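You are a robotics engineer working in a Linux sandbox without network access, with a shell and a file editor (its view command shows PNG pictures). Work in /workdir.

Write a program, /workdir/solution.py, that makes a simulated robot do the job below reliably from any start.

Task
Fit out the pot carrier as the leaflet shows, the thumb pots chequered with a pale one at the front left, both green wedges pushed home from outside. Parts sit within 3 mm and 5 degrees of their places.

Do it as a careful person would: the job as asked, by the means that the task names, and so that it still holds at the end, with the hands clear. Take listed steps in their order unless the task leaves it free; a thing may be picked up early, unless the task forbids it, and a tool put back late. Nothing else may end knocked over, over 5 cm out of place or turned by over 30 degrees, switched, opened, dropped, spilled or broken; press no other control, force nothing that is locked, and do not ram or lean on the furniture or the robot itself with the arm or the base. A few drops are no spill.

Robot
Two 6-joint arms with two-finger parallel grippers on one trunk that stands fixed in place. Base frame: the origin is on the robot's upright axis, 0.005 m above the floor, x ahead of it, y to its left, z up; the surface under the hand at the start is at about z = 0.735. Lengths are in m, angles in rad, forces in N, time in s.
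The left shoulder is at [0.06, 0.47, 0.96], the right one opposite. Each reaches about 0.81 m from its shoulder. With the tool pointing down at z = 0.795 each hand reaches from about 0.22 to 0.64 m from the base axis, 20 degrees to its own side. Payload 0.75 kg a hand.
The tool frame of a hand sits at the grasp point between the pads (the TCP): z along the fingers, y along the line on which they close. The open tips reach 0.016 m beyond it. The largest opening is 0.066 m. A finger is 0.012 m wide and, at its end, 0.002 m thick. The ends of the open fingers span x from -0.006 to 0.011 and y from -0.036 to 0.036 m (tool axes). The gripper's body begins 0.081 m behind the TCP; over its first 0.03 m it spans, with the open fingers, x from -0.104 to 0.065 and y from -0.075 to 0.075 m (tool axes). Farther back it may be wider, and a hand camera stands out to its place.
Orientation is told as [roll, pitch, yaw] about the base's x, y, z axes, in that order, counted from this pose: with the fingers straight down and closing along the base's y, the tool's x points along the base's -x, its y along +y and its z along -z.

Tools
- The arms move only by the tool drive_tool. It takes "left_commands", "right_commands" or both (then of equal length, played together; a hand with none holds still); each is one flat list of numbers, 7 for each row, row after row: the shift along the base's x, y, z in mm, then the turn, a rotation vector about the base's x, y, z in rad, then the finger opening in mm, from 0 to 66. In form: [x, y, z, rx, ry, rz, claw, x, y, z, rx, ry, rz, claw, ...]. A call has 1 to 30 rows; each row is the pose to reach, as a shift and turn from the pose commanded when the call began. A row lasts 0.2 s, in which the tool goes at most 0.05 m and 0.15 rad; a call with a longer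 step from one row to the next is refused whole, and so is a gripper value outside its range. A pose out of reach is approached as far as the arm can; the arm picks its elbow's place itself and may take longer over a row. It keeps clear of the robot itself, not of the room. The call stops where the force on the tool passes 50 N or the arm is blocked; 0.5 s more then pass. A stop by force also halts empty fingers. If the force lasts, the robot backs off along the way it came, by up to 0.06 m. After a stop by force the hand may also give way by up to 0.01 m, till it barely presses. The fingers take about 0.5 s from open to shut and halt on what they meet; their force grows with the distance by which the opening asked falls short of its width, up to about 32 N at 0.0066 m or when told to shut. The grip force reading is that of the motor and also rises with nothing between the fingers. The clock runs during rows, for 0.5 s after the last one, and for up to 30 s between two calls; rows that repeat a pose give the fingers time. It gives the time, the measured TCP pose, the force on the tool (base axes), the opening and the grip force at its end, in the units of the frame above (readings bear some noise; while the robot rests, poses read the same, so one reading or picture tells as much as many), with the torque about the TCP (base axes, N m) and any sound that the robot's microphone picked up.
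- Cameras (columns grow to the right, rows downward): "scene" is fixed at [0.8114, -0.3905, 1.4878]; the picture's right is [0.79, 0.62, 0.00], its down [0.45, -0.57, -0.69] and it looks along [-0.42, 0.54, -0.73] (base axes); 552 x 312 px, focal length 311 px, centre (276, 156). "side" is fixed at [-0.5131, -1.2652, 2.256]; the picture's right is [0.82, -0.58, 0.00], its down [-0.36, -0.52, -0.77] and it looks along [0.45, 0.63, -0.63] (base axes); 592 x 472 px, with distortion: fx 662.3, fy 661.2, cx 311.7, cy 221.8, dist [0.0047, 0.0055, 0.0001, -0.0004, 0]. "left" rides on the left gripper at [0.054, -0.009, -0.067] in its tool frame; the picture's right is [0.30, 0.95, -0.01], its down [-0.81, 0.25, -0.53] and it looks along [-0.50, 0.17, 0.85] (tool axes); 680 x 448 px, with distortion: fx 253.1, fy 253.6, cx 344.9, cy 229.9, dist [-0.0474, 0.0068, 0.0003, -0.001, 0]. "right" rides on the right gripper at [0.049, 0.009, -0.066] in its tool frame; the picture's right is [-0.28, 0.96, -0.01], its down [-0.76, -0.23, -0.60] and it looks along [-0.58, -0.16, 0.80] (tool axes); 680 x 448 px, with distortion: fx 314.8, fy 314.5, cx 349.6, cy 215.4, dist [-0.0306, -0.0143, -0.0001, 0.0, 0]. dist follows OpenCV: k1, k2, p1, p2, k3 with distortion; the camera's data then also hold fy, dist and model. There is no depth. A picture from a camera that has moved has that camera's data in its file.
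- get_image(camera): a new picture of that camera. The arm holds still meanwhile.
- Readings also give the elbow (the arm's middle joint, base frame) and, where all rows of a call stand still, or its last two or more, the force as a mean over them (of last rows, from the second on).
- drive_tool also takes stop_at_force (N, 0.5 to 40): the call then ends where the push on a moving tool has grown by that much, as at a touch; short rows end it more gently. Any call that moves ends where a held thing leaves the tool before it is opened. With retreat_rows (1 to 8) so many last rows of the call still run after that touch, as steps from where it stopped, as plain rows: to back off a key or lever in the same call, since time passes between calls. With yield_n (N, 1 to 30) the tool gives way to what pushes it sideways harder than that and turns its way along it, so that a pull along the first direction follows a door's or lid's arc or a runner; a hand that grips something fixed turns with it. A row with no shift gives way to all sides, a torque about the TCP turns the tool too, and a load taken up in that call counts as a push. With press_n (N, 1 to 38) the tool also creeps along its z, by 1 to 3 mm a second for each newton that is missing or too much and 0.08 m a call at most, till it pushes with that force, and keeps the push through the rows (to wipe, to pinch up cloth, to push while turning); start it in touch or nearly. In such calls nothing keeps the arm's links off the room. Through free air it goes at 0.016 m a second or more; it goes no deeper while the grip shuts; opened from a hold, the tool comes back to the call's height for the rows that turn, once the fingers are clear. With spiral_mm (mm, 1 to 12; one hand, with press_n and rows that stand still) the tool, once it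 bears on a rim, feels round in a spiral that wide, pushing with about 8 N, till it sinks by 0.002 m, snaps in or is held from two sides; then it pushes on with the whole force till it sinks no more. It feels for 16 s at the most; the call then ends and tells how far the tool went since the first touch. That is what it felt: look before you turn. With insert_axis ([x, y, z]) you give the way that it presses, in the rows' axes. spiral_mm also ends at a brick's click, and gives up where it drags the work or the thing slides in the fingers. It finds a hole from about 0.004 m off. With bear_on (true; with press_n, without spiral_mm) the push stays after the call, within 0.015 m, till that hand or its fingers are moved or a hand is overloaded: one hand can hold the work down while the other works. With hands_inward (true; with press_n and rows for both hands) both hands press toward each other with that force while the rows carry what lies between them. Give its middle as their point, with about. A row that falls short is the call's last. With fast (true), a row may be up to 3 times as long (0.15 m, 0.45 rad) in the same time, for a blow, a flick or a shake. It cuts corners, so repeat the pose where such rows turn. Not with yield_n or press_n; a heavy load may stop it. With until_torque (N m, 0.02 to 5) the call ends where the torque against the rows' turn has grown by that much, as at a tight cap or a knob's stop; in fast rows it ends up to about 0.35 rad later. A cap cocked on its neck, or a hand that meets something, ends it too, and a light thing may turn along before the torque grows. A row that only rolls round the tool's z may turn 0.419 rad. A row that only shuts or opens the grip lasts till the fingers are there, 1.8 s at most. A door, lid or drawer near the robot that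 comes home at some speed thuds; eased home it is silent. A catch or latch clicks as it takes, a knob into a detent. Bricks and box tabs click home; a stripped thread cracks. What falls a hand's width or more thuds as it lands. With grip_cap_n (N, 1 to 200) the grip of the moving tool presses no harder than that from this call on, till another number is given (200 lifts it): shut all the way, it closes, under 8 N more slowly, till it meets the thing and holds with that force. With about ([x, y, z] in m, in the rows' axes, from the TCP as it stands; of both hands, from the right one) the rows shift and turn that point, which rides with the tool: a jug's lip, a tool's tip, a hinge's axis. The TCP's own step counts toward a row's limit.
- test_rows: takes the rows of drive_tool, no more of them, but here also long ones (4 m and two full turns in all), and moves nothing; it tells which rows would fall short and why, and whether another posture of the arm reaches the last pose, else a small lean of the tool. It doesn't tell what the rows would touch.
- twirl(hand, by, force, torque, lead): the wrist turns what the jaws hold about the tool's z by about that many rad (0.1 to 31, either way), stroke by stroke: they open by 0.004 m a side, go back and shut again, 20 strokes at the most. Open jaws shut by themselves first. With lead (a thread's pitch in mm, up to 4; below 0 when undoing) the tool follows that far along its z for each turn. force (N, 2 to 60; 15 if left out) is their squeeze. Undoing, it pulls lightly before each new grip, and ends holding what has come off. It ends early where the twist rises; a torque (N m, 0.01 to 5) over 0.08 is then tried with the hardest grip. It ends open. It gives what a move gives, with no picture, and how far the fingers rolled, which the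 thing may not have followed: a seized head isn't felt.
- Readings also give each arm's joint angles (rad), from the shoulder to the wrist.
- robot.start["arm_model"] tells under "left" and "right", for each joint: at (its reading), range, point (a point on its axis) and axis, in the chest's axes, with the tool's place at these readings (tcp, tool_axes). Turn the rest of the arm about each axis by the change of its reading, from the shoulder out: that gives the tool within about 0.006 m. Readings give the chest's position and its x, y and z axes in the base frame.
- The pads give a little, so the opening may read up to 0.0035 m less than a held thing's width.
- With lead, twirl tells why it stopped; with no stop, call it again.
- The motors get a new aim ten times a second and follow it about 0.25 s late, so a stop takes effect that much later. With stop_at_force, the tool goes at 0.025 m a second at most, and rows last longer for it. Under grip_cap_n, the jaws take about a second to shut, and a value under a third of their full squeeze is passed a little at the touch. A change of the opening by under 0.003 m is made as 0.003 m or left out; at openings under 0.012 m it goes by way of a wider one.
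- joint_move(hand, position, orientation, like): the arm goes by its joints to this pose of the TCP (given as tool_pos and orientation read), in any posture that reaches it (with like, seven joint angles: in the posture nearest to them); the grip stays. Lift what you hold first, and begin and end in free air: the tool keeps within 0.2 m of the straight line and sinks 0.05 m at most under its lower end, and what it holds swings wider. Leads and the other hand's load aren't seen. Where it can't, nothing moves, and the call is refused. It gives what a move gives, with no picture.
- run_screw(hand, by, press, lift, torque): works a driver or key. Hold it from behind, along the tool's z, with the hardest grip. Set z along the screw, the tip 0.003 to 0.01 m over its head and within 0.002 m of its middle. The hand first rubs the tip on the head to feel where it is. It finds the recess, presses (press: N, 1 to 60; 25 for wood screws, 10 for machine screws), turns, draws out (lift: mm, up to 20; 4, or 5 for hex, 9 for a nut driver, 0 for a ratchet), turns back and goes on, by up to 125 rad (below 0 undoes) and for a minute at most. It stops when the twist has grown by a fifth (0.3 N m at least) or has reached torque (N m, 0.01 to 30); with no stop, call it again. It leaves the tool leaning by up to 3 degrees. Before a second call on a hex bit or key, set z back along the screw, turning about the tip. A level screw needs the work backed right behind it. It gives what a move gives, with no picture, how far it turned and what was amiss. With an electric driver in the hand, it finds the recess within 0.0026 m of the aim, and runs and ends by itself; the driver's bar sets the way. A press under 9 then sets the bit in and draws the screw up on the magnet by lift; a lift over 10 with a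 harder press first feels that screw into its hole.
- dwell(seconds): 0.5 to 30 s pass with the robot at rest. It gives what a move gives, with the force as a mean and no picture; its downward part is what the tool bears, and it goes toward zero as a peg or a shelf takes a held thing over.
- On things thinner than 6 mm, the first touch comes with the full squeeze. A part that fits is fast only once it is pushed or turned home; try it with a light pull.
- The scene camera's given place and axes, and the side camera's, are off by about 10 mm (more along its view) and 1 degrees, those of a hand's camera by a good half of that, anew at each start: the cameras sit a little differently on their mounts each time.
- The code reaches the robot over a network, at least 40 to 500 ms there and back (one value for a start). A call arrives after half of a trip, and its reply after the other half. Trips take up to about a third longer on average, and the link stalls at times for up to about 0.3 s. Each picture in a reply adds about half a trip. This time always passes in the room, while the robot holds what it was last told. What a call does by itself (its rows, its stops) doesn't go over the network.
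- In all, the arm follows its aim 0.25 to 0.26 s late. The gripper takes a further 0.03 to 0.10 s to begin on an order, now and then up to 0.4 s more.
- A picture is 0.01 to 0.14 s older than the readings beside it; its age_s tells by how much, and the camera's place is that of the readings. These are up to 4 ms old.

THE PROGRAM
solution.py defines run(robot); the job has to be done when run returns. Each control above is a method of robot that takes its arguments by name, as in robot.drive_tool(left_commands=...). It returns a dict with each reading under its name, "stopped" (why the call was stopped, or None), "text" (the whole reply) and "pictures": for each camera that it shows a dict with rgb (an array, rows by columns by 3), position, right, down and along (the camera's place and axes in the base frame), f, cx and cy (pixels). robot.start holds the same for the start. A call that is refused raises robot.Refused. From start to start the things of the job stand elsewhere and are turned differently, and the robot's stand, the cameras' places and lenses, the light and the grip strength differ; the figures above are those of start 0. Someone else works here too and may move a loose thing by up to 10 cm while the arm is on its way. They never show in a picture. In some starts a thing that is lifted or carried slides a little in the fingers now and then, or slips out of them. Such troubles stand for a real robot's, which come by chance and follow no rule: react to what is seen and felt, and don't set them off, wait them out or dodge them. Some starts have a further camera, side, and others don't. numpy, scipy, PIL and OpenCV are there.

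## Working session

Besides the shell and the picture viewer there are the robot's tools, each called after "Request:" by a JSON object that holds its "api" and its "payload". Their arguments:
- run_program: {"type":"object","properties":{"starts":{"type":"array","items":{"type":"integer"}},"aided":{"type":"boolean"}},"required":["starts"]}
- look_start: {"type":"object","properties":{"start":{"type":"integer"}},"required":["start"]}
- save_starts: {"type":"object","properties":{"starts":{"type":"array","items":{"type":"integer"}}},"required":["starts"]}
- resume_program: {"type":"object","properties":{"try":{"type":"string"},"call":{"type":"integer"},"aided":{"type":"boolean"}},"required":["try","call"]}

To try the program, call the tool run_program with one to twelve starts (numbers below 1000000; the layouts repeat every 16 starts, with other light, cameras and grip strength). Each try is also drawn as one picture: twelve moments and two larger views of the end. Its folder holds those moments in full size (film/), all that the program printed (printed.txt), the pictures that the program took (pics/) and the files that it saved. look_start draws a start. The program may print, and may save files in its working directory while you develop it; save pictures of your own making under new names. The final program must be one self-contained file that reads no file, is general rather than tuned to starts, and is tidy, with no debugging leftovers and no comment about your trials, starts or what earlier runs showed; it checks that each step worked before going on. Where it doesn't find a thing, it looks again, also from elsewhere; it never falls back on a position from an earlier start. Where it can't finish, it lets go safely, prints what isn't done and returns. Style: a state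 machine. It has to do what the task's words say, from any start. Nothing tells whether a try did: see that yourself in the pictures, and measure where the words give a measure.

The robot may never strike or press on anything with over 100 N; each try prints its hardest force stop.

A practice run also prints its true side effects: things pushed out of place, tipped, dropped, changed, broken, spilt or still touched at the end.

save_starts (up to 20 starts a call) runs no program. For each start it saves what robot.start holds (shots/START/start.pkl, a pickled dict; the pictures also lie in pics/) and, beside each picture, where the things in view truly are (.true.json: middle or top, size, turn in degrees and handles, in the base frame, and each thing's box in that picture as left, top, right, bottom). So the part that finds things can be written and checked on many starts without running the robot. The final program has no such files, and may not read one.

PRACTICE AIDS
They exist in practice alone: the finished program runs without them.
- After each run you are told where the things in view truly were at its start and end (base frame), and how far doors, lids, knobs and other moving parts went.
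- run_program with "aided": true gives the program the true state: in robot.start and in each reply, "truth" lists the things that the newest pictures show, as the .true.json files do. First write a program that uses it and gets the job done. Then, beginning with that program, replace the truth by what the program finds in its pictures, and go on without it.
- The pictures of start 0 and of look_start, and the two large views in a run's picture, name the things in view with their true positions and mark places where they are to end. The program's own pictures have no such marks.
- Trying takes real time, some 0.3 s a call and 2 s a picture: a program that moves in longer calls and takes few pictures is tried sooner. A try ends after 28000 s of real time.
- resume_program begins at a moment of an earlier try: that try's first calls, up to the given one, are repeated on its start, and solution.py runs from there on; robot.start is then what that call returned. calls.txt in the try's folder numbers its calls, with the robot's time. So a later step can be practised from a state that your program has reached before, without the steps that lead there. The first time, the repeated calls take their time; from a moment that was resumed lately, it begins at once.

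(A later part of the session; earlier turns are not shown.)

```bash
cd /workdir && cat src/g_plan.py
```

```text
# ---------------------------------------------------------------- seats, grips and plans

class Seat:
    """Where a part is to be set down: its pose on a parent, and the way in.

    The part comes from the direction `way`. Its gates are the distances from home, in mm of the
    drawings, at which it has to enter a narrow opening.
    """

    def __init__(self, name, kind, parent, home, gates=(), way=UP, pale=None):
        self.name, self.kind, self.parent, self.home = name, kind, parent, home
        self.gates, self.own_way, self.pale = np.array(gates) * MM, np.array(way, float), pale
        self.entry = max(self.gates, default=(RIM - FLOOR) * MM * (parent.kind == "carrier"))
        self.tight = len(gates) > 0
        self.part, self.tries = None, 0

    @property
    def way(self):
        return self.parent.place[:3, :3] @ self.own_way

    def places(self, scale):
        """All the poses in which the part looks as it should."""
        homes = [self.home @ twin for twin in twins(self.kind)]
        return [self.parent.place @ pose(home[:3, 3] * scale, home[:3, :3]) for home in homes]

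    def twin_of(self, place):
        return np.argmax([np.trace((inv(home) @ place)[:3, :3]) for home in self.places(1)])

    def nearest(self, place, scale):
        return self.places(scale)[self.twin_of(place)]


@functools.lru_cache(None)
def twins(kind):
    """The turns that leave a part as it looks."""
    rolled = pose(UP * SOLIDS[kind].high[2], rot_x(np.pi))
    others = {"wedge": [rolled], "handle": [HALF_TURN, rolled, HALF_TURN @ rolled]}
    return [np.eye(4)] + others.get(kind, [HALF_TURN])


def leaflet_steps(carrier):
    """The carrier's seats in the leaflet's order."""
    def seat(name, kind, x, y, z, yaw, *gates, **more):
        return Seat(name, kind, carrier, flat_pose(x * MM, y * MM, z * MM, yaw), gates, **more)

    seats = [seat("long divider", "long divider", 0, 0, FLOOR, 0, RIM - FLOOR)]
    for name, x in (("middle", 0), ("left", -PITCH), ("right", PITCH)):
        seats.append(seat(name + " short divider", "short divider", x, 0, FLOOR, np.pi / 2,
                          RIM - FLOOR, NOTCH))
    seats.append(seat("sign", "sign", 0, SIGN_SLOT, FLOOR, 0, RIM - FLOOR))
    for pale, column in itertools.product((True, False), range(4)):
        front = (column % 2 == 0) == pale
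        name = f"{'pale' if pale else 'dark'} pot {column + 1} at the {'front' if front else 'back'}"
        seats.append(seat(name, "pot", (column - 1.5) * PITCH, PITCH / (-2 if front else 2), FLOOR,
                          0, pale=pale))
    seats.append(seat("handle", "handle", 0, 0, SHOULDER_TOP, 0, TENON_TOP - 1 - SHOULDER_TOP))
    for name, side in (("left", -1), ("right", 1)):
        seats.append(seat(name + " wedge", "wedge", side * (POST_OUT + WEDGE_NECK), 0,
                          SHOULDER_TOP + HANDLE_THICK, np.pi * (side > 0), 27.1, way=(side, 0, 0)))
    return seats


PINCH = np.array([TIP_MIDDLE, 0, TIP - 4]) * MM
AT_PINCH = pose(PINCH)


class Grip:
    """A way to hold a part. The finger ends reach down to `foot` and close along `across`."""

    def __init__(self, foot, across, tilt, width, cost):
        self.width, self.cost = width, cost + (tilt / (50 * DEG)) ** 2
        self.point = foot + UP * (4 * np.cos(tilt) + 5.3 * abs(np.sin(tilt))) * MM
        along = rot_exp(across * tilt) @ -UP
        rot = np.array([np.cross(across, along), across, along]).T
        self.local = pose(self.point - rot @ PINCH, rot)

    def tool(self, place, slack):
        """The tool's pose where the closing fingers have yet to turn the part by the slack."""
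        point, across = apply(place, self.point), place[:3, :3] @ self.local[:3, 1]
        axis = unit(np.cross(UP, across)) if self.width < 0.01 else UP
        return pose(point, rot_exp(axis * slack)) @ pose(-point) @ place @ self.local


def grips_for(kind, scale, towed):
    """The grips by which a part can be carried, or else towed over the table."""
    x_axis, y_axis = np.eye(3)[:2]
    tow_sites = {
        "carrier": [((x, 0, TENON_TOP - 13), y_axis, 20, 0) for x in (-134.4, 134.4)],
        "handle": [((x, 0, 2.5), y_axis, 33.8, 0) for x in (-157, -115, 115, 157)],
    }
    sites = tow_sites[kind] if towed else {
        "long divider": [((x, 0, 15), y_axis, 7.8, (x / 45) ** 2)
                         for x in (-80, -42, -20, 20, 42, 80)],
        "short divider": [((x, 0, z), y_axis, 7.8, (x / 45) ** 2 + (z - 15) / 2)
                          for x in (-42, -26, 0, 26, 42) for z in (15, 21.5)],
        "sign": [((x, 0, SIGN_HIGH - 12.5), y_axis, 3.9, (x / 20) ** 2) for x in (-14, 0, 14)],
        "pot": [((0, 0, POT_RIM - depth), across, width - depth / 6, (20 - depth) / 6)
                for across, width in ((x_axis, 43), (y_axis, 44)) for depth in (12, 20)],
        "handle": [((x, 0, 2.5), y_axis, 33.8, (x / 22) ** 2) for x in (-40, -18, 0, 18, 40)],
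        "wedge": [((-16, 0, 2.8), y_axis, 19.6, 0)],
    }[kind]
    grips = [Grip(np.array(foot) * MM * scale, across * flip, tilt * DEG, width * MM * scale, cost)
             for foot, across, width, cost in sites
             for flip in (1, -1) for tilt in range(-60, 61, 10)]
    for grip in grips if kind == "wedge" else ():
        lean_over_tenon = max(0, 0.1 - grip.local[0, 2])
        grip.cost += (lean_over_tenon / 0.4) ** 2
    return grips


class Move:
    """One hand takes a part with a grip and sets it into a seat, or tows it there."""

    def __init__(self, hand, part, grip, slack, opening, seat, twin, towed):
        self.hand, self.part, self.grip, self.slack = hand, part, grip, slack
        self.opening, self.seat, self.twin, self.towed = opening, seat, twin, towed
        self.start, self.hold, self.troubles = part.place, grip.local @ AT_PINCH, 0

    def shapes(self, scene):
        """The room that the move takes at both of its ends."""
        place, chain = self.seat.places(scene.scale)[self.twin], self.hand.chain
        return (chain.shapes(self.grip.tool(self.start, self.slack), self.opening)
                + chain.shapes(place @ self.grip.local, self.opening)
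                + [scene.shape(self.part, place)])


def rise_of(tool):
    """The steepest way up that stays in the plane between the fingers."""
    return unit(UP - tool[:3, 1] * tool[2, 1])


def table_seat(scene, kind, place):
    local = inv(scene.table.place) @ place
    return Seat("table", kind, scene.table, pose(local[:3, 3] / scene.scale, local[:3, :3]))


def strain_along(hand, tools, way):
    moved = tools.copy()
    moved[..., :3, 3] += way
    return np.maximum(hand.chain.strain(tools), hand.chain.strain(moved))


LET_GO = 0.011
NO_PLAN = (np.inf, None)


class Planner:
    """Weighs the ways to move one part by the arm's posture and by the room that the hand has.

    A hold is a hand with a grip. Movable bodies may be in the way, at a price.
    """

    def __init__(self, scene, part, movable=(), towed=False):
        self.scene, self.part, self.movable, self.towed = scene, part, movable, towed
        self.others = scene.shapes([part, *movable])
        self.holds = list(itertools.product(scene.hands.values(),
                                            grips_for(part.kind, scene.scale, towed)))
        loose = scene.shape(part).corners()[:, 2].min() < scene.table_z + 2.3 * MM
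        self.slacks = (0, -10, 10, -20, 20, -28, 28, -36, 36) if loose else (0, -7, 7)
        if towed or part.kind == "handle":
            self.slacks = (0,)

    def in_the_way(self, shapes):
        return [body for body in self.movable
                if clearance(shapes, [self.scene.shape(body)], 0.008) < 0.008]

    def crowding(self, hand, tool, gap, place, lenient=False):
        scene, own = self.scene, [self.scene.shape(self.part, place)]
        shapes = hand.chain.shapes(tool, gap)
        body = room_for(scene, shapes[2:], self.others + own, 0.025)
        spare = 0.003 * lenient
        if body + spare < 0.005 or clearance(shapes[:2], own, 0.003) + 2 * spare < 0.003:
            return np.inf
        fingers = clearance(shapes[:2], self.others, 0.007)
        lowest = min(shape.corners()[:, 2].min() for shape in shapes[:2])
        if min(fingers - 0.0005, lowest - scene.table_z) + spare < 0:
            return np.inf
        return (((0.025 - body) / 0.01) ** 2 + ((0.007 - fingers) / 0.004) ** 2
                + 30 * scene.ground.risk(shapes[2], scene.table_z)
                + 7 * len(self.in_the_way(shapes + own)))

    def pick(self, hand, grip):
        """The cost of taking the part where it is, with the best slack and opening."""
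        options, place = [], self.part.place
        for slack in np.array(self.slacks) * DEG:
            cost = strain_along(hand, grip.tool(place, slack), UP * 0.03) + abs(slack) / (6 * DEG)
            options += [(cost + extra, (slack, min(OPEN, grip.width + 2 * margin * MM)))
                        for margin, extra in ((13, 0), (9, 0.2), (5.5, 0.8), (3.8, 2.5))]
        return cheapest(options, lambda o: self.crowding(hand, grip.tool(place, o[0]), o[1], place))

    def put(self, hand, grip, seat, lenient=False):
        """The cost of setting the part into a seat, and which way round that is best done."""
        places = seat.places(self.scene.scale)
        costs = strain_along(hand, places @ grip.local, seat.way * (seat.entry + 0.012))
        return cheapest(zip(costs, itertools.count()), lambda k: self.crowding(
            hand, places[k] @ grip.local, grip.width + LET_GO, places[k], lenient))

    def picks(self):
        """Cost, slack and opening for each hold that can take the part where it is."""
        found = {hold: self.pick(*hold) for hold in self.holds}
        return {hold: (cost + hold[1].cost, how) for hold, (cost, how) in found.items() if how}

    def move(self, hold, seat, twin=0):
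        return Move(hold[0], self.part, hold[1], *self.picks[hold][1], seat, twin, self.towed)

    def direct(self, seat):
        """The cost of the best single move into the seat, and that move."""
        put = functools.lru_cache(None)(lambda hold: self.put(*hold, seat))
        options = [(cost, hold) for hold, (cost, _) in self.picks.items()]
        cost, hold = cheapest(options, lambda hold: 1.5 * put(hold)[0])
        return (cost, self.move(hold, seat, put(hold)[1])) if hold else NO_PLAN

    def free_places(self):
        """Poses at which the part may stand on bare table."""
        scene, ground = self.scene, self.scene.ground
        room = ground.room(self.others)
        places = np.array([flat_pose(x, y, scene.table_z, yaw)
                           for x, y in ground.spots[::2, ::2][room[::2, ::2] > 0.025]
                           for yaw in np.arange(0, 2 * np.pi, np.pi / 8)]).reshape(-1, 4, 4)
        outline = self.part.solid.outline[::3] * scene.scale
        spare = room[ground.cells(outline @ places[:, :2, :3].transpose(0, 2, 1)
                                  + places[:, None, :2, 3])].min(1)
        return places[spare > 0.012], (0.02 / spare[spare > 0.012]) ** 2

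    def best_stop(self, *stages, keep_off=()):
        """The best pose on the table for a hold of each stage: cost, pose and the first hold.

        A stage gives the cost so far for each of its holds.
        """
        places, bounds = self.free_places()
        bounds += 2 * np.linalg.norm((places - self.part.place)[:, :2, 3], axis=1)
        tables = []
        for costs in stages:
            holds = sorted(costs, key=costs.get)[:20]
            table = np.array([costs[hand, grip] + strain_along(hand, places @ grip.local, UP * 0.03)
                              for hand, grip in holds]).reshape(len(holds), len(places))
            bounds += table.min(0, initial=np.inf)
            tables.append((holds, table))

        def chosen(k):
            for holds, table in tables:
                options = [(table[h, k] - table[:, k].min(), holds[h])
                           for h in np.argsort(table[:, k])[:3]]
                yield cheapest(options, lambda hold: self.crowding(
                    hold[0], places[k] @ hold[1].local, min(OPEN, hold[1].width + 0.02), places[k]))

        def further_cost(k):
            if clearance([self.scene.shape(self.part, places[k])], keep_off, 0.04) < 0.04:
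                return np.inf
            return sum(cost for cost, _ in chosen(k))

        cost, k = cheapest([(bounds[k], k) for k in np.argsort(bounds)[:1500]], further_cost)
        if k is None:
            return np.inf, None, None
        return cost, table_seat(self.scene, self.part.kind, places[k]), next(chosen(k))[1]

    def onto_table(self, *later_stages, keep_off=()):
        firsts = {hold: cost for hold, (cost, _) in self.picks.items()}
        cost, stop, hold = self.best_stop(firsts, *later_stages, keep_off=keep_off)
        return (cost + 2.5, self.move(hold, stop)) if stop else NO_PLAN

    def puts(self, seat):
        return {hold: 1.5 * self.put(*hold, seat)[0] + hold[1].cost for hold in self.holds}

    def by_way_of_table(self, seat):
        """The cost of the best pair of moves with a stop on the table, and the first of them."""
        return self.onto_table(self.puts(seat)) if self.picks else NO_PLAN


def best_of(plans):
    return min(plans, key=lambda plan: plan[0], default=NO_PLAN)


def plan_transfer(scene, parts, seat, movable=()):
    planners = [Planner(scene, part, movable) for part in parts]
    best = best_of(planner.direct(seat) for planner in planners)
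    if best[0] > 7:
        easiest = min(planners, key=lambda planner: best_of(planner.picks.values())[0])
        best = best_of([best, easiest.by_way_of_table(seat)])
    return best


def plan_clearing(scene, parts, seat):
    """A move that takes a pot out of the way of one of these parts."""
    movable = [pot for pot in scene.of_kind("pot") if pot.parent is scene.table and pot not in parts]
    cost, wanted = plan_transfer(scene, parts, seat, movable) if movable else NO_PLAN
    if wanted is None:
        return NO_PLAN
    room = wanted.shapes(scene)
    more, move = best_of(Planner(scene, pot).onto_table(keep_off=room)
                         for pot in Planner(scene, wanted.part, movable).in_the_way(room))
    return cost + max(0, more - 7), move


def plan_tows(scene, part, places):
    """For each pose that the part is free to be towed to, the cost and the move."""
    planner, here = Planner(scene, part, towed=True), scene.shape(part)
    others = [scene.shape(body) for body in scene.bodies if part not in (body, body.parent)]
    bare = (scene.ground.room([]) > 0.012) | scene.ground.under(here)
    least = [clearance([here], [other], 0.008) - 0.001 for other in others]

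    def is_free(place):
        shape = scene.shape(part, place)
        return bare[scene.ground.under(shape)].all() and all(
            clearance([shape], [other], room) >= room for other, room in zip(others, least))

    for place in places:
        cost, hold = best_of((cost + hand.chain.strain(place @ grip.local), (hand, grip))
                             for (hand, grip), (cost, _) in planner.picks.items())
        if cost < np.inf and all(is_free(between(part.place, place, k / 5)) for k in range(1, 6)):
            way, (hand, grip) = offset(part.place, place), hold
            cost += planner.crowding(hand, place @ grip.local, grip.width + LET_GO, place)
            far = (np.hypot(*way[:2]) / 0.04) ** 2 + (way[5] / (15 * DEG)) ** 2
            yield (cost + (4 + far if part.kind == "carrier" else 2 + far / 5),
                   planner.move(hold, table_seat(scene, part.kind, place)))


def plan_towing(scene, parts, seat):
    """A tow of the carrier or the handle that brings the seat within reach or frees the part."""
    carrier = seat.parent
    far_end = max((-1, 1), key=lambda end: carrier.place[1, 0] * carrier.place[1, 3] * end)
    pivot = pose((-0.05 * far_end, 0, 0))
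    options = list(plan_tows(scene, carrier, [
        carrier.place @ pivot @ flat_pose(far * far_end, 0, 0, turn * DEG) @ inv(pivot)
        for far in (-0.03, 0, 0.03, 0.06, 0.09) for turn in (-16, -8, 0, 8, 16) if far or turn]))
    if seat.kind == "handle" and parts[0].parent is scene.table:
        options += plan_tows(scene, parts[0], [
            parts[0].place @ flat_pose(along, aside, 0, turn * DEG) for turn in (-7, 0, 7)
            for along in (-0.08, 0, 0.08) for aside in (-0.04, -0.02, 0, 0.02, 0.04)])

    def after(option, rest_of_cost):
        cost, move = option
        with scene.supposing(move.part, move.seat.places(scene.scale)[0]):
            return cost + rest_of_cost(), move

    def roughly():
        planner = Planner(scene, parts[0])
        planner.holds, planner.slacks = planner.holds[::2], (0,)
        return best_of(planner.picks.values())[0] + min(planner.puts(seat).values())

    likeliest = sorted(options, key=lambda option: after(option, roughly)[0])[:4]
    return best_of(after(option, lambda: plan_transfer(scene, parts, seat)[0]) for option in likeliest)


def plan_move(scene, parts, seat):
    """The cost of bringing one of these parts to the seat, and the next move toward that."""
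    best = NO_PLAN
    for plan in (plan_transfer, plan_clearing, plan_towing):
        if best[0] > 12:
            best = best_of([best, plan(scene, parts, seat)])
    return best
```

```bash
cd /workdir && cat src/e_space.py src/h_eyes.py
```

```text
# ---------------------------------------------------------------- free space and viewpoints

class Ground:
    """How high something may stand on each spot, judging by where bare table was seen."""

    CELL, CORNER = 0.01, np.array([0.0, -0.6])
    LEVELS = (0.23, 0.17, 0.12, 0.08, 0.05, 0.025, 0.0)

    def __init__(self, own_width):
        self.wall = np.array([0, 1, 0, -own_width])
        self.spots = np.stack(np.mgrid[:100, :150], -1) * self.CELL + self.CORNER
        own_room = (self.spots[..., 0] < 0.27) & (np.abs(self.spots[..., 1]) < own_width)
        self.height = np.where(own_room, 0.06, 0.26)
        self.seen_past = np.zeros(own_room.shape, bool)

    def take_in(self, picture, table_z):
        bare = cv2.erode(picture.table, np.ones((3, 3)))
        for level in self.LEVELS:
            points = np.dstack([self.spots, np.full(self.height.shape, table_z + level)])
            pixels = picture.pixels(points)
            near = np.linalg.norm(points - picture.camera[:3, 3], axis=2) < 0.7
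            free = near & picture.inside(pixels) & (picture.sample(bare, pixels) > 0.7)
            self.height[free] = np.minimum(self.height[free], level)
            self.seen_past |= free & (level < 0.1)

    def cells(self, points):
        cells = np.round((points[..., :2] - self.CORNER) / self.CELL).astype(int)
        cells = np.clip(cells, 0, np.array(self.height.shape) - 1)
        return cells[..., 0], cells[..., 1]

    def table_top(self):
        """The cells within the outline of all the bare table that was seen."""
        bare = cv2.morphologyEx(np.uint8(self.height == 0), cv2.MORPH_OPEN, np.ones((3, 3)))
        return cv2.fillConvexPoly(bare, cv2.convexHull(cv2.findNonZero(bare)), 1) > 0

    def in_the_open(self, spots, margin):
        """Whether each spot is on the table, with bare table showing close by."""
        near = ndimage.distance_transform_edt(~self.seen_past) * self.CELL <= margin
        return (near & ndimage.binary_dilation(self.table_top()))[self.cells(spots)]

    def find_wall(self):
        """Takes the table's left edge for the foot of a wall."""
        top = self.table_top()
        ends = [row[inside][-1] for row, inside in zip(self.spots, top) if inside.sum() > 30]
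        ends = np.float32([end for end in ends if 0.25 < end[0] < 0.65])
        dx, dy, x, y = cv2.fitLine(ends, cv2.DIST_L1, 0, 0.001, 0.001).ravel()
        normal = np.array([-dy, dx, 0]) * np.sign(dx)
        if normal[1] > 0.97:
            self.wall = np.r_[normal, -normal @ (x, y, 0) - self.CELL / 2]

    def under(self, shape):
        cells = np.int32(np.c_[self.cells(shape.corners())][:, ::-1])
        mask = np.zeros(self.height.shape, np.uint8)
        return cv2.fillConvexPoly(mask, cv2.convexHull(cells), 1) > 0

    def room(self, shapes):
        """How far each cell is from these shapes and from anything else that isn't bare table."""
        free = self.table_top() & (self.height == 0)
        for shape in shapes:
            free &= ~self.under(shape)
        return ndimage.distance_transform_edt(free) * self.CELL

    def account_for(self, shape, level):
        """Where a known thing stands, nothing unseen is higher than this level."""
        under = ndimage.binary_dilation(self.under(shape), iterations=2)
        self.height[under] = np.minimum(self.height[under], level)
        self.seen_past |= under

    def risk(self, shape, table_z):
        """The share of a shape that lies where something unseen may stand."""
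        points = shape.outline()
        return np.mean(points[:, 2] - table_z < self.height[self.cells(points)])


def room_for(scene, shapes, others, most):
    """How far these shapes stay from the others, the table, the wall and the robot's trunk."""
    corners, wall = np.concatenate([shape.corners() for shape in shapes]), scene.ground.wall
    most = min(most, corners[:, 2].min() - scene.table_z, -(corners @ wall[:3]).max() - wall[3])
    return clearance(shapes, others + [scene.trunk], most)


def cheapest(options, further_cost):
    """The best of (cost, option) pairs, where the rest of the cost is slow to work out."""
    best, least = None, np.inf
    for cost, option in sorted(options, key=lambda pair: pair[0]):
        if cost >= least:
            break
        cost += further_cost(option)
        if cost < least:
            best, least = option, cost
    return least, best


SIGHT_LINE = 20 * DEG


def viewpoint(scene, arm, points, distance, slant, but=(), keep_off=(), unlike=(), floor=0.0,
              facing=None):
    """A tool pose from which the hand's camera sees the points, from a new side if it can."""
    hand, middle, mount = arm.hand, points.mean(0), arm.hand.camera.local
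    bearing = np.arctan2(*(middle - hand.chain.shoulder)[1::-1])
    options = []
    for turn, tip, roll, far in itertools.product(np.arange(-100, 101, 20), np.arange(0, 71, 14),
                                                  (-25, 0, 25), (1, 1.3, 1.7)):
        rot = (rot_z(bearing + turn * DEG) @ rot_x(roll * DEG)
               @ rot_y(SIGHT_LINE - tip * DEG) @ DOWN)
        sight = rot @ rot_y(-SIGHT_LINE)[:, 2]
        tool = pose(middle - sight * distance * far - rot @ mount[:3, 3], rot)
        cost = hand.chain.strain(tool)
        if cost < np.inf and tool[2, 3] > scene.table_z + floor:
            cost += ((np.arccos(-sight[2]) / DEG - slant) / 25) ** 2 + abs(roll) / 80
            cost += 4 * (far - 1) + 0.2 * np.linalg.norm(hand.chain.joints(tool) - hand.q)
            cost += sum(2.5 * np.exp(-(np.linalg.norm(sight - unit(middle - eye)) / 0.45) ** 2)
                        for eye in unlike)
            if facing is not None:
                cost += (max(0, 0.6 - abs(sight @ facing)) / 0.2) ** 2
            options.append((cost, tool))
    things, screens = scene.shapes([scene.held_by(hand)]), scene.shapes(but)
    other = scene.other_hand(hand).shapes() + list(keep_off)

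    def further_cost(tool):
        shapes, camera = arm.shapes(tool), tool @ mount
        if room_for(scene, shapes, things, 0.03) < 0.03 or clearance(shapes, other, 0.045) < 0.045:
            return np.inf
        hidden = ~hand.lens.inside(hand.lens.project(apply(inv(camera), points)), 12)
        for shape in shapes[:2] + shapes[4:] + screens + (list(keep_off) or other)[:4]:
            hidden |= shape.hides(camera[:3, 3], points)
        return 10 * hidden.mean() + 30 * scene.ground.risk(shapes[2], scene.table_z)

    return cheapest(options, further_cost)[1]


# ---------------------------------------------------------------- looking

def about_pinch(part, spread):
    """A covariance that is given at the finger ends, told in the held part's own axes."""
    carry = adjoint(inv(part.local) @ AT_PINCH)
    return carry @ spread @ carry.T


RACK = 0.02
SEATED_PLAY = {"long divider": doubt((0.7, 0.4, 1.5), (0.5, 0.7, 0.2)),
               "short divider": doubt((0.7, 0.4, 1.5), (0.5, 1.3, 0.4)),
               "sign": doubt((0.7, 0.4, 2), (0.7, 1, 0.7)),
               "pot": doubt((3, 3, 0.7), (0.7, 0.7, 4)),
               "handle": doubt((0.7, 0.7, 1.5), (1.5, 0.6, 0.2)),
               "wedge": doubt((3, 0.7, 1), (2, 2, 3))}


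def jolt(body):
    """How far a body may have moved since it was last seen, given what holds it."""
    if isinstance(body.parent, Hand):
        return about_pinch(body, doubt((3, 0.05, 3), (0.1, 4, 0.1)) if body.kind in SLATS
                           else doubt((3, 0.3, 3), (2, 4, 2)))
    if body.kind == "carrier":
        return doubt((3, 3, 0.05), (0.02, 0.02, 1.2))
    if body.parent.kind != "table":
        return SEATED_PLAY[body.kind]
    return in_own_axes(doubt((5, 5, 0.3), (0.5, 0.5, min(8, 0.25 / body.solid.radius))), body.place)


class Eyes:
    """Takes the hand cameras to where they can see, and keeps the scene up to date."""

    SPOTS = {"left": ((0.33, 0.18), (0.5, 0.1), (0.58, 0.25), (0.66, 0.44), (0.5, 0.5), (0.31, 0.48)),
             "right": ((0.33, -0.12), (0.55, -0.12), (0.52, 0.12), (0.35, 0.1))}

    def __init__(self, scene, arms):
        self.scene, self.arms = scene, arms
        self.random = np.random.default_rng(0)

    def look(self, hand, *focus, wide=False, second=None):
        """Takes a picture and fits the bodies in focus; if wide, all the others nearby too.

        A second hand adds its picture of the same moment.
        """
        scene, pictures = self.scene, [self.arms[h].snap() for h in (hand, second) if h]
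        bases = [body.parent for body in focus if body.parent in scene.bodies]
        focus = list(dict.fromkeys([*bases, *focus]))
        near = [body for body in scene.bodies if wide and body not in focus
                and np.linalg.norm((body.place - pictures[0].camera)[:3, 3]) < 0.42]
        for body in scene.bodies:
            body.fits = []
        for body in sorted(focus + near, key=lambda body: body.kind != "carrier"):
            body.seen = scene.see(pictures, body, jolt(body) if body in focus else None)
            if body.seen is False:
                body.seen = scene.see(pictures, body, jolt(body) * (6 if body in focus else 1))
            if body.seen:
                body.misses = 0
            elif sum(fit.count for fit in body.fits) > 80:
                body.misses += 1
        if wide:
            self.map_ground(pictures)
        return pictures[0]

    def map_ground(self, pictures):
        for picture in pictures:
            self.scene.ground.take_in(picture, self.scene.table_z)
        for body in self.scene.bodies:
            if not isinstance(body.parent, Hand):
                self.scene.ground.account_for(self.scene.shape(body), RACK * (body.kind in SLATS))

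    def go_see(self, hand, points, distance, slant, **wishes):
        """Takes a hand to a viewpoint; False if there is none within its reach."""
        arm = self.arms[hand]
        if not self.scene.held_by(hand):
            arm.open_aloft(OPEN)
        tool = viewpoint(self.scene, arm, points, distance, slant, **wishes)
        return tool is not None and arm.travel(tool)

    def make_room(self, hand):
        """Sends the other hand out of the way."""
        self.arms[self.scene.other_hand(hand)].park()

    def scan(self, hand, spots):
        """Pictures of the table round each spot, from changing sides."""
        pictures, sides = [], []
        self.make_room(hand)
        for x, y in spots:
            middle = np.array([x, y, self.scene.table_z + 0.02])
            points = middle + np.array(list(itertools.product((-0.07, 0, 0.07), (-0.1, 0, 0.1), (0,))))
            if self.go_see(hand, points, 0.33, 25, floor=0.23, unlike=[middle + s for s in sides[-2:]]):
                pictures.append(self.look(hand, wide=True))
                sides.append(pictures[-1].camera[:3, 3] - middle)
        return pictures

    def scan_table(self, scatter=0.0):
        return [picture for name, spots in self.SPOTS.items() for picture in self.scan(
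            self.scene.hands[name], self.random.normal(spots, scatter))]

    def nearest_hand(self, point):
        return min(self.arms, key=lambda hand: np.linalg.norm(hand.chain.shoulder - point))

    def scan_round(self, point):
        hand, turn = self.nearest_hand(point), self.random.uniform(0, 2 * np.pi)
        return self.scan(hand, [(point + rot_z(turn + k * np.pi / 2)[:, 0] * 0.06)[:2]
                                for k in range(4)])

    def settle(self, pictures):
        """Maps the ground anew from pictures that were taken before the arms' errors were known."""
        scene = self.scene
        scene.ground = Ground(scene.own_width)
        with scene.looking_back():
            for picture in pictures:
                scene.recall(picture)
        self.map_ground(pictures)
        scene.ground.find_wall()

    def find_missing(self, pictures):
        """Searches the pictures for all the parts that aren't known."""
        scene = self.scene
        with scene.looking_back():
            for kind, count in COUNTS.items():
                if kind == "sign" and not scene.of_kind("stand"):
                    for stand in find_parts(scene, pictures, "sign in stand", 1, [(np.eye(3), np.pi)]):
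                        stand.kind = "stand"
                        scene.add(kind, shifted(stand.place, UP * STAND_FLOOR * MM),
                                  doubt((0.7, 0.4, 0.4), (1.5, 0.3, 0.5)), stand)
                missing = count - len(scene.of_kind(kind))
                if missing:
                    find_parts(scene, pictures, kind, missing, [(np.eye(3), PERIODS.get(kind, np.pi))])
        self.map_ground([])

    def go_see_part(self, hand, part, place, distance, slant, **wishes):
        outline = self.scene.shape(part, place).outline()
        outline = outline[outline[:, 2] >= np.median(outline[:, 2])]
        return self.go_see(hand, outline[::max(1, len(outline) // 24)], distance, slant, but=[part],
                           facing=place[:3, 1] if part.kind in SLATS else None, **wishes)

    def inspect(self, hand, part, views, also=()):
        """Looks at a part from that many sides; whether it showed."""
        eyes, shown = [], 0
        for _ in range(views + 1):
            distance = 0.15 + 0.6 * part.solid.radius
            if shown < views and self.go_see_part(hand, part, part.place, distance, 35, unlike=eyes):
                picture = self.look(hand, part, *also, wide=True)
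                eyes.append(picture.camera[:3, 3])
                shown += bool(part.seen)
        return shown > 0
```

```bash
cd /workdir && cat src/b_parts.py
```

```text
# ---------------------------------------------------------------- drawings of the parts (mm)

PITCH = 62.0
FLOOR = 7.8
RIM = 39.3
POST_IN, POST_OUT = 129.5, 139.3
SHOULDER_TOP, TENON_TOP = 124.8, 156.5
HANDLE_THICK = 11.8
DIVIDER_HIGH, NOTCH = 29.5, 14.3
POT_RIM, POT_HIGH, POT_WALL = 61.35, 67.6, 3.73
WEDGE_NECK = -5.8
SIGN_SLOT = -70.25
STAND_HIGH, STAND_FLOOR, SIGN_HIGH = 15.7, 4.0, 55.8


def carrier_solid():
    """x runs along the carrier, and the sign's holder is on the front, at -y."""
    quarter = [
        box(0, POST_IN, 62.1, 67.4, FLOOR, RIM),
        box(124.1, POST_IN, 0, 62.1, FLOOR, RIM),
        box(4.75, PITCH - 4.75, 58.2, 62.1, FLOOR, RIM),
        box(PITCH + 4.75, 124.1, 58.2, 62.1, FLOOR, RIM),
        box(120.2, 124.1, 4.75, 58.2, FLOOR, RIM),
        box(POST_IN, POST_OUT, 4.7, 10, 136.4, 147.3),
    ]
    end = [
        box(POST_IN, POST_OUT, -15.8, 15.8, 0, SHOULDER_TOP),
        box(POST_IN, POST_OUT, -10, 10, SHOULDER_TOP, 136.4),
        box(POST_IN, POST_OUT, -10, 10, 147.3, 154.4) + layer(131.4, 137.4, -8, 8, TENON_TOP),
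        box(30.9, 39, -73.1, -67.4, 0, RIM),
        box(25.1, 39, -76.9, -73.1, 0, RIM),
    ]
    bottom = box(-POST_IN, POST_IN, -67.4, 67.4, 0, FLOOR)
    return Solid([bottom] + mirrored(mirrored(quarter, 1) + end, 0))


def long_divider_solid():
    teeth = [box(4.75, PITCH - 4.75, -3.9, 3.9, NOTCH, DIVIDER_HIGH),
             box(PITCH + 4.75, 123.2, -3.9, 3.9, NOTCH, DIVIDER_HIGH)]
    return Solid([box(-123.2, 123.2, -3.9, 3.9, 0, NOTCH)] + mirrored(teeth, 0), 0.7)


def short_divider_solid():
    feet = mirrored([box(4.75, 61.2, -3.9, 3.9, 0, 15.3)], 0)
    return Solid([box(-61.2, 61.2, -3.9, 3.9, 15.3, DIVIDER_HIGH)] + feet, 0.7)


def pot_solid():
    """A tapered square tube with horns and feet; its keyholes look along x."""
    def half(z):
        return 15.7 + 0.083 * z, 16.32 + 0.083 * z

    def end_wall(z, corner=None):
        a, b = half(z)
        return layer(a - POT_WALL, a, -b if corner is None else b - corner, b, z)

    def side_wall(z, corner=None):
        a, b = np.subtract(half(z), (POT_WALL, 0))
        return layer(-a if corner is None else a + POT_WALL - corner, a, b - POT_WALL, b, z)

    corner = [end_wall(POT_RIM, 6.2) + end_wall(POT_HIGH, 2.67), end_wall(0, 3) + end_wall(5, 7.4),
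              side_wall(POT_RIM, 10.65) + side_wall(POT_HIGH, 6.8),
              side_wall(0, 4.7) + side_wall(5, 7.3)]
    return Solid(mirrored([end_wall(5) + end_wall(POT_RIM)], 0)
                 + mirrored([side_wall(5) + side_wall(POT_RIM)], 1)
                 + mirrored(mirrored(corner, 0), 1))


def handle_solid():
    end = [box(140.4, 167.6, -16.9, 16.9, 0, HANDLE_THICK)]
    end += mirrored([box(128.4, 140.4, 10.75, 16.9, 0, HANDLE_THICK)], 1)
    return Solid([box(-128.4, 128.4, -16.9, 16.9, 0, HANDLE_THICK)] + mirrored(end, 0))


def wedge_solid():
    """The point is at +x."""
    point = list(itertools.product((21.3,), (-2.1, 2.1), (1.8, 7.0)))
    return Solid([box(-21.3, WEDGE_NECK, -9.8, 9.8, 0, 8.8),
                  box(WEDGE_NECK, 15.3, -3.95, 3.95, 0, 8.8) + point], 0.6)


STAND = box(-47.5, 47.5, -12, 12, 0, STAND_HIGH)
SIGN = np.array(box(-30, 30, -1.95, 1.95, 0, SIGN_HIGH))
SOLIDS = {
    "carrier": carrier_solid(),
    "long divider": long_divider_solid(),
    "short divider": short_divider_solid(),
    "sign": Solid([SIGN], 0.7, outline_only=True),
    "sign's top": Solid([box(-30, 30, -1.95, 1.95, SIGN_HIGH - 0.2, SIGN_HIGH)], 0.7, outline_only=True),
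    "stand": Solid([STAND], outline_only=True),
    "sign in stand": Solid([STAND, SIGN + UP * STAND_FLOOR], outline_only=True),
    "pot": pot_solid(),
    "handle": handle_solid(),
    "wedge": wedge_solid(),
}


# ---------------------------------------------------------------- drawings of the hand (mm)

TIP, TIP_MIDDLE = 16.1, 4.0
FINGER_END = layer(-0.9, 9.4, 0, 0.5, TIP) + layer(-15.4, 22.9, 4.0, 10, -26)
KNUCKLE = layer(-16, 23, 4, 18, -26)
FINGER = [layer(-1.2, 9.4, 0, 2.5, TIP) + KNUCKLE,
          KNUCKLE + layer(-25, 31, 8, 26, -48) + layer(-25, 31, 11, 26, -80)]
FINGERS = {side: Solid([np.array(piece) * (1, side, 1) for piece in FINGER], 4) for side in (1, -1)}
PALM = Solid([box(-35, 30, -75, 75, -102, -79), box(-40, 30, -32, 32, -225, -102),
              box(-106, -40, -24, 24, -150, -95), box(30, 68, -30, 30, -90, -58)], 12)
LINK = Solid([box(-40, 40, -50, 50, -40, 330)], 20)
TRUNK = Solid([box(-200, 165, -570, 570, -260, -140)] + mirrored(
    [box(-45, 165, 365, 575, -140, -90) + layer(20, 100, 410, 530, 40)], 1), 20)


def finger_ends(gap):
    return Solid(mirrored([np.array(FINGER_END) + (0, gap / MM / 2, 0)], 1))


def finger_shapes(tool, gap):
    return [Shape(solid, shifted(tool, tool[:3, 1] * side * gap / 2))
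            for side, solid in FINGERS.items()]


# ---------------------------------------------------------------- arm kinematics

DOWN = np.diag([-1.0, 1.0, -1.0])
UPPER_ARM, UPPER_BEND = np.hypot(0.3, 0.06), np.arctan2(0.06, 0.3)
FOREARM, WRIST_TO_TOOL, FULL_STRETCH = 0.3, 0.1997, 0.601
JOINT_MARGINS = np.array([0.08, 0.02, 0.08, 0.08, 0.08, 0.08])


def read_pose(reply, hand):
    turn = Rotation.from_euler("xyz", reply[hand + "_orientation"]).as_matrix()
    return pose(reply[hand + "_tool_pos"], turn @ DOWN)


class Chain:
    """Waist, shoulder, elbow and a roll-pitch-roll wrist."""

    def __init__(self, start, hand):
        model = start["arm_model"][hand]
        self.shoulder = np.add(start["chest position"], model["point"][1])
        low, high = np.array(model["range"])[[0, 1, 3, 4, 5, 6]].T
        self.low, self.high = low + JOINT_MARGINS, high - JOINT_MARGINS

    def links(self, q):
        """Each joint's axis and a point on it, and the tool's pose."""
        waist = rot_z(q[0])
        fore = waist @ rot_y(q[1] + q[2])
        rolled = fore @ rot_z(q[3])
        tool = rolled @ rot_y(q[4]) @ rot_z(q[5])
        elbow = self.shoulder + waist @ rot_y(q[1] + UPPER_BEND)[:, 2] * UPPER_ARM
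        wrist = elbow + fore[:, 2] * FOREARM
        axes = np.array([UP, waist[:, 1], waist[:, 1], fore[:, 2], rolled[:, 1], tool[:, 2]])
        points = np.array([self.shoulder, self.shoulder, elbow, wrist, wrist, wrist])
        return axes, points, pose(wrist + tool[:, 2] * WRIST_TO_TOOL, tool)

    def tool(self, q):
        return self.links(q)[2]

    def joints(self, tool):
        """The angles for a pose, or for many; where out of reach, those of the stretched arm."""
        x, y, z, place = tool.T[:, :3]
        ahead, left, up = ((place - z * WRIST_TO_TOOL).T - self.shoulder).T
        out, waist = np.hypot(ahead, left), np.arctan2(left, ahead)
        cos_elbow = (out ** 2 + up ** 2 - UPPER_ARM ** 2 - FOREARM ** 2) / (2 * UPPER_ARM * FOREARM)
        elbow = np.arccos(np.clip(cos_elbow, -1, 1))
        upper = (np.arctan2(out, up)
                 - np.arctan2(FOREARM * np.sin(elbow), UPPER_ARM + FOREARM * np.cos(elbow)))
        cos_w, sin_w = np.cos(waist), np.sin(waist)
        cos_f, sin_f = np.cos(upper + elbow), np.sin(upper + elbow)
        x_on, y_on, z_on = ((v[0] * cos_w + v[1] * sin_w) * sin_f + v[2] * cos_f for v in (x, y, z))
        z_down = (z[0] * cos_w + z[1] * sin_w) * cos_f - z[2] * sin_f
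        z_left = z[1] * cos_w - z[0] * sin_w
        return np.array([waist, upper - UPPER_BEND, elbow + UPPER_BEND, np.arctan2(z_left, z_down),
                         np.arctan2(np.hypot(z_left, z_down), z_on), np.arctan2(y_on, -x_on)]).T

    def stretch(self, tool):
        """How far the wrist is from the shoulder."""
        return np.linalg.norm(tool[..., :3, 3] - tool[..., :3, 2] * WRIST_TO_TOOL - self.shoulder,
                              axis=-1)

    def drawn_in(self, tool, most):
        wrist = tool[:3, 3] - tool[:3, 2] * WRIST_TO_TOOL - self.shoulder
        return shifted(tool, -unit(wrist) * max(0, np.linalg.norm(wrist) - most))

    def within_reach(self, tool, most=FULL_STRETCH):
        return self.tool(np.clip(self.joints(self.drawn_in(tool, most)), self.low, self.high))

    def strain(self, tool):
        """Zero for an easy pose, more for an awkward one, infinite for one out of reach."""
        stretch, q = self.stretch(tool), self.joints(tool)
        _, shoulder, _, roll, pitch, spin = q.T
        fine = ((stretch > 0.19) & (stretch < FULL_STRETCH - 0.004) & (pitch > 0.25)
                & (abs(roll) < 2) & ((q > self.low) & (q < self.high)).all(-1))
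        excess = [(stretch - 0.55) / 0.04, (shoulder - 1.13) / 0.05, (abs(spin) - 1.7) / 1.2,
                  (0.8 - pitch) / 0.35 * np.sqrt(1 + 2 * abs(roll)), (pitch - 1.8) / 0.3]
        return (np.maximum(excess, 0) ** 2).sum(0) + np.where(fine, 0, np.inf)

    def shapes(self, tool, gap):
        """The fingers, the palm and the forearm."""
        axes, points, _ = self.links(self.joints(tool))
        forearm = np.array([np.cross(axes[2], axes[3]), axes[2], axes[3]]).T
        return finger_shapes(tool, gap) + [Shape(PALM, tool), Shape(LINK, pose(points[2], forearm))]
```

```bash
cd /workdir && cat dev/t_one.py dev/tv.py dev/hooks.py dev/skip.py dev/rec.py && ls runs | tail -20 && ls runs/013_start37 | head -30
```

```text
# t_one.py run start n : plan the next move from a dumped scene
from t_plan import *
def load_scene(run,s,n):
    d=pickle.load(open(glob.glob(f'/workdir/runs/{int(run):03d}_start{s}/scene{int(n):04d}.pkl')[0],'rb'));sc=from_plain(int(s),d)
    seat=[t for t in leaflet_steps(sc.of_kind('carrier')[0]) if t.name not in d['done']][0]
    sh=[np.median(b.shades) for b in sc.of_kind('pot') if b.shades];mid=(max(sh)+min(sh))/2
    return sc,seat,[b for b in sc.of_kind(seat.kind) if b.seat in(None,seat.name) and (seat.pale is None or (np.median(b.shades)>mid)==seat.pale)]
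if __name__=='__main__':
  sc,seat,parts=load_scene(*sys.argv[1:4])
  for k in range(3):
    t=time.time();c,m=plan_move(sc,parts,seat);print(seat.name,round(c,1),'%.1fs'%(time.time()-t))
    if not m: break
    T=m.seat.places(sc.scale)[m.twin];print(' ',m.part.kind,m.hand.name,m.seat.name,m.towed,(m.grip.point/MM).round(),m.grip.local[:3,2].round(2),(offset(m.part.place,T)*1000).round())
    if m.seat is seat: break
    m.part.local=inv(m.part.parent.place)@T
# tv.py run start [from to] : compact trace
import sys,re,glob
d=glob.glob(f'/workdir/runs/{int(sys.argv[1]):03d}_start{sys.argv[2]}')[0];a,b=(int(sys.argv[3]),int(sys.argv[4])) if len(sys.argv)>3 else (0,10**6)
last={}
def same(m):
    k=m.group(1);v=[float(x) for x in re.findall(r'-?\d+\.\d',m.group(0))]
    if k in last and max(abs(x-y) for x,y in zip(v,last[k]))<.55: return ''
    last[k]=v;return m.group(0)
for l in open(d+'/trace.txt'):
    n=int(l.split()[0])
    if len(sys.argv)<=3 and not re.search('PICK|TROUBLE|SEARCH|PRESS|REVIEW|FINISH|HAND|NOTE',l): continue
    if not a<=n<=b: continue
    l=re.sub(r'(in)\[.*?\]',same,l);l=re.sub(r'(gap) \S+',same,l);l=re.sub(r'(car) \S+ \S+ \S+',same,l)
    l=re.sub(r'PICK (.*) -> \1',r'PICK \1',l).replace('/420','');l=re.sub(r' ca(,?[lr]?[89]\d(/\d+)?)+ ',' ',l)
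    print(re.sub(r' +',' ',re.sub(r'cpu \d+|look|at the |divider','',l)).replace(' 0.',' .').replace('-0.','-.').replace('[0.','[.').replace(' | ','|').strip()[:150])


# ---- dev hooks (logging only)
import pickle as _pk2, time as _tm2
_LOG = open('trace.txt', 'w'); _SN = open('snaps.pkl', 'wb'); _F = []
def _say(*a): print(REC.n, *a, file=_LOG, flush=True)
def _wrap(cls, name, before=None, after=None):
    f = getattr(cls, name)
    def g(self, *a, **k):
        if before: before(self, *a, **k)
        r = f(self, *a, **k)
        if after: after(self, r, *a, **k)
        return r
    setattr(cls, name, g)
def _err(part, seat, scale):
    m = pose(part.solid.middle * scale); e = offset(seat.nearest(part.place, scale) @ m, part.place @ m)
    return '[%.1f %.1f %.1f | %.1f %.1f %.1f]' % (*e[:3] / MM, *e[3:] / DEG)
def _after_look(self, p, hand, *focus, wide=False, second=None):
    sc = self.scene; F = _F[0]
    fit = [b for b in sc.bodies if b.fits and b.fits[0].picture.n >= p.n]
    s = ' '.join('%s%s%s' % (b.kind[:2], '' if b.seen else '!', ','.join('%s%.0f/%d' % (f.picture.hand.name[0] if second else '', 100 * f.share, f.count) for f in b.fits)) for b in fit if b in focus or not b.seen or b.kind == 'stand' and not wide)
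    m = F.move
    if m and m.part in focus:
        if F.state in ('approach', 'grip'):
            e = offset(m.grip.tool(m.part.place, m.slack) @ pose(PINCH), m.hand.place @ pose(PINCH)); s += ' tool[%.1f %.1f %.1f | %.1f %.1f %.1f]' % (*e[:3] / MM, *e[3:] / DEG)
        elif m.seat: s += ' ' + _err(m.part, m.seat, sc.scale)
        if m.part.parent is m.hand:
            e = offset(pose(PINCH), m.part.local @ m.grip.local @ pose(PINCH)); s += ' in[%.1f %.1f %.1f | %.1f %.1f %.1f] gap %.1f' % (*e[:3] / MM, *e[3:] / DEG, m.hand.gap / MM)
        if F.carrier in focus: s += ' car %.1f %.1f %.1f' % (*F.carrier.place[:2, 3] / MM, yaw_of(F.carrier.place) / DEG)
    _say('  look', hand.name[0], s)
    for n, h in ((p.n, hand), (p.n + 1, second))[:2 if second else 1]: _pk2.dump(dict(n=n, scale=sc.scale, camera=h.camera.place, hands={h.name: (h.place, h.gap) for h in sc.hands.values()}, table_z=sc.table_z, bodies=[(b.kind, b.place, b in fit and b.seen) for b in sc.bodies]), _SN); _SN.flush()
_wrap(Arm, 'snap', after=lambda s, p: setattr(p, 'n', REC.n))
_wrap(Eyes, 'look', after=_after_look)
_wrap(Fitter, '__init__', after=lambda s, *a: _F.append(s))
def _state(name):
    def before(s):
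        s.state = name; m = s.move
        _say(name.upper().replace('APPROACH', 'PICK'), *([s.seat and s.seat.name, '->', m.seat.name, m.hand.name, 'at', m.part.place[:3, 3].round(3), 'x %.0f tilt %.0f slack %.0f open %.0f' % (m.grip.point[0] / MM, np.arccos(np.clip(-m.grip.local[2, 2], -1, 1)) / DEG, m.slack / DEG, m.opening / MM)] if name == 'approach' else []), 'cpu %.0f' % _tm2.process_time())
        if name in ('choose', 'finish', 'recover'):
            try: _pk2.dump(_plain(s), open('scene%04d.pkl' % REC.n, 'wb'))
            except Exception as e: _say('dump failed', e)
    return before
def _plain(s):
    sc = s.scene; g = sc.ground
    return dict(scale=sc.scale, table=sc.table.local, ground=dict(height=g.height.astype(np.float16), seen_past=g.seen_past, wall=g.wall),
                hands={n: dict(errors=h.errors, read=h.read, gap=h.gap, mount=h.camera.local, hue=h.table_hue) for n, h in sc.hands.items()},
                bodies=[(b.kind, b.place, getattr(b.parent, 'kind', None) or b.parent.name, b.shades, next((t.name for t in s.seats if t.part is b), None)) for b in sc.bodies], done=[t.name for t in s.done])
for _s in State:
    if hasattr(Fitter, _s.value): _wrap(Fitter, _s.value, before=_state(_s.value))
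_wrap(Fitter, 'after_trouble', before=lambda s, st, t: _say('TROUBLE', t))
_wrap(Scene, '_fit_as_moved', after=lambda s, r, b, *a: r and _say('   moved', b.kind[:2], (r.step[:3] / MM).round(1), (r.step[3:6] / DEG).round(1)))
_wrap(Eyes, 'go_see', after=lambda s, r, h, *a, **k: r or _say('NOTE no viewpoint', h.name))
_wrap(Fitter, 'replan_put', before=lambda s, **k: setattr(s, '_was', s.move.seat), after=lambda s, r, **k: s._was is s.move.seat or _say('NOTE aside'))
_wrap(Fitter, 'look_closer', before=lambda s, h, t, *a: _say('NOTE closer', t.name, _err(t.part, t, s.scene.scale)))

# ---- dev: skip seats that fail, to learn about the later steps
_choose = Fitter.choose
def _choose2(s):
    s.troubles = 0
    while True:
        seat = next((t for t in s.seats if t not in s.done), None)
        if seat is None: return _choose(s)
        seat.visits = getattr(seat, 'visits', 0) + 1
        r = _choose(s) if seat.visits < 9 and seat.tries < 6 else State.FINISH
        if r is not State.FINISH: return r
        _say('NOTE skip', seat.name); print('skip', seat.name); s.seats.remove(seat); s.searches = 0
        if seat.kind == 'handle': return State.FINISH
        COUNTS[seat.kind] = len(s.scene.of_kind(seat.kind))
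Fitter.choose = _choose2


# ---- dev recorder
import pickle as _pk, time as _tm, traceback as _tb
np.set_printoptions(suppress=True, linewidth=200)
class _Rec:
    def __init__(s, robot):
        s.r = robot; s.start = robot.start; s.Refused = robot.Refused; s.f = open('log.pkl', 'wb'); s.n = 0; s.wall = 0
        s.put('start', {}, robot.start)
    def put(s, name, kw, r):
        e = {k: v for k, v in r.items() if k != 'pictures'}
        e['pictures'] = {c: {k: v for k, v in p.items() if k != 'rgb'} for c, p in r.get('pictures', {}).items()}
        e.update(call=name, kw=kw, n=s.n); _pk.dump(e, s.f); s.f.flush()
    def __getattr__(s, name):
        def f(**kw):
            t = _tm.time(); s.n += 1; r = getattr(s.r, name)(**kw); s.wall += _tm.time() - t; s.put(name, kw, r); return r
        return f
_run = run
def run(robot):
    global REC
    REC = _Rec(robot); t = _tm.time()
    try: _run(REC)
    except Exception: print(_tb.format_exc()[-1500:])
    print('calls', REC.n, 'wall %.0f robot %.0f cpu %.0f' % (_tm.time() - t, REC.wall, _tm.process_time()))
010_start16
010_start18
010_start27
010_start29
010_start31
011_start27
012_start32
012_start34
012_start35
012_start39
013_start33
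013_start36
013_start37
013_start38
013_start40
013_start41
013_start42
013_start44
013_start46
014_start37
calls.txt
film
film.png
log.pkl
pics
printed.txt
scene0022.pkl
scene0067.pkl
scene0160.pkl
scene0209.pkl
scene0230.pkl
scene0282.pkl
scene0330.pkl
scene0350.pkl
scene0390.pkl
scene0488.pkl
scene0519.pkl
scene0562.pkl
scene0587.pkl
scene0636.pkl
scene0664.pkl
scene0692.pkl
scene0741.pkl
scene0769.pkl
scene0782.pkl
scene0785.pkl
scene0798.pkl
scene0811.pkl
scene0814.pkl
scene0829.pkl
```

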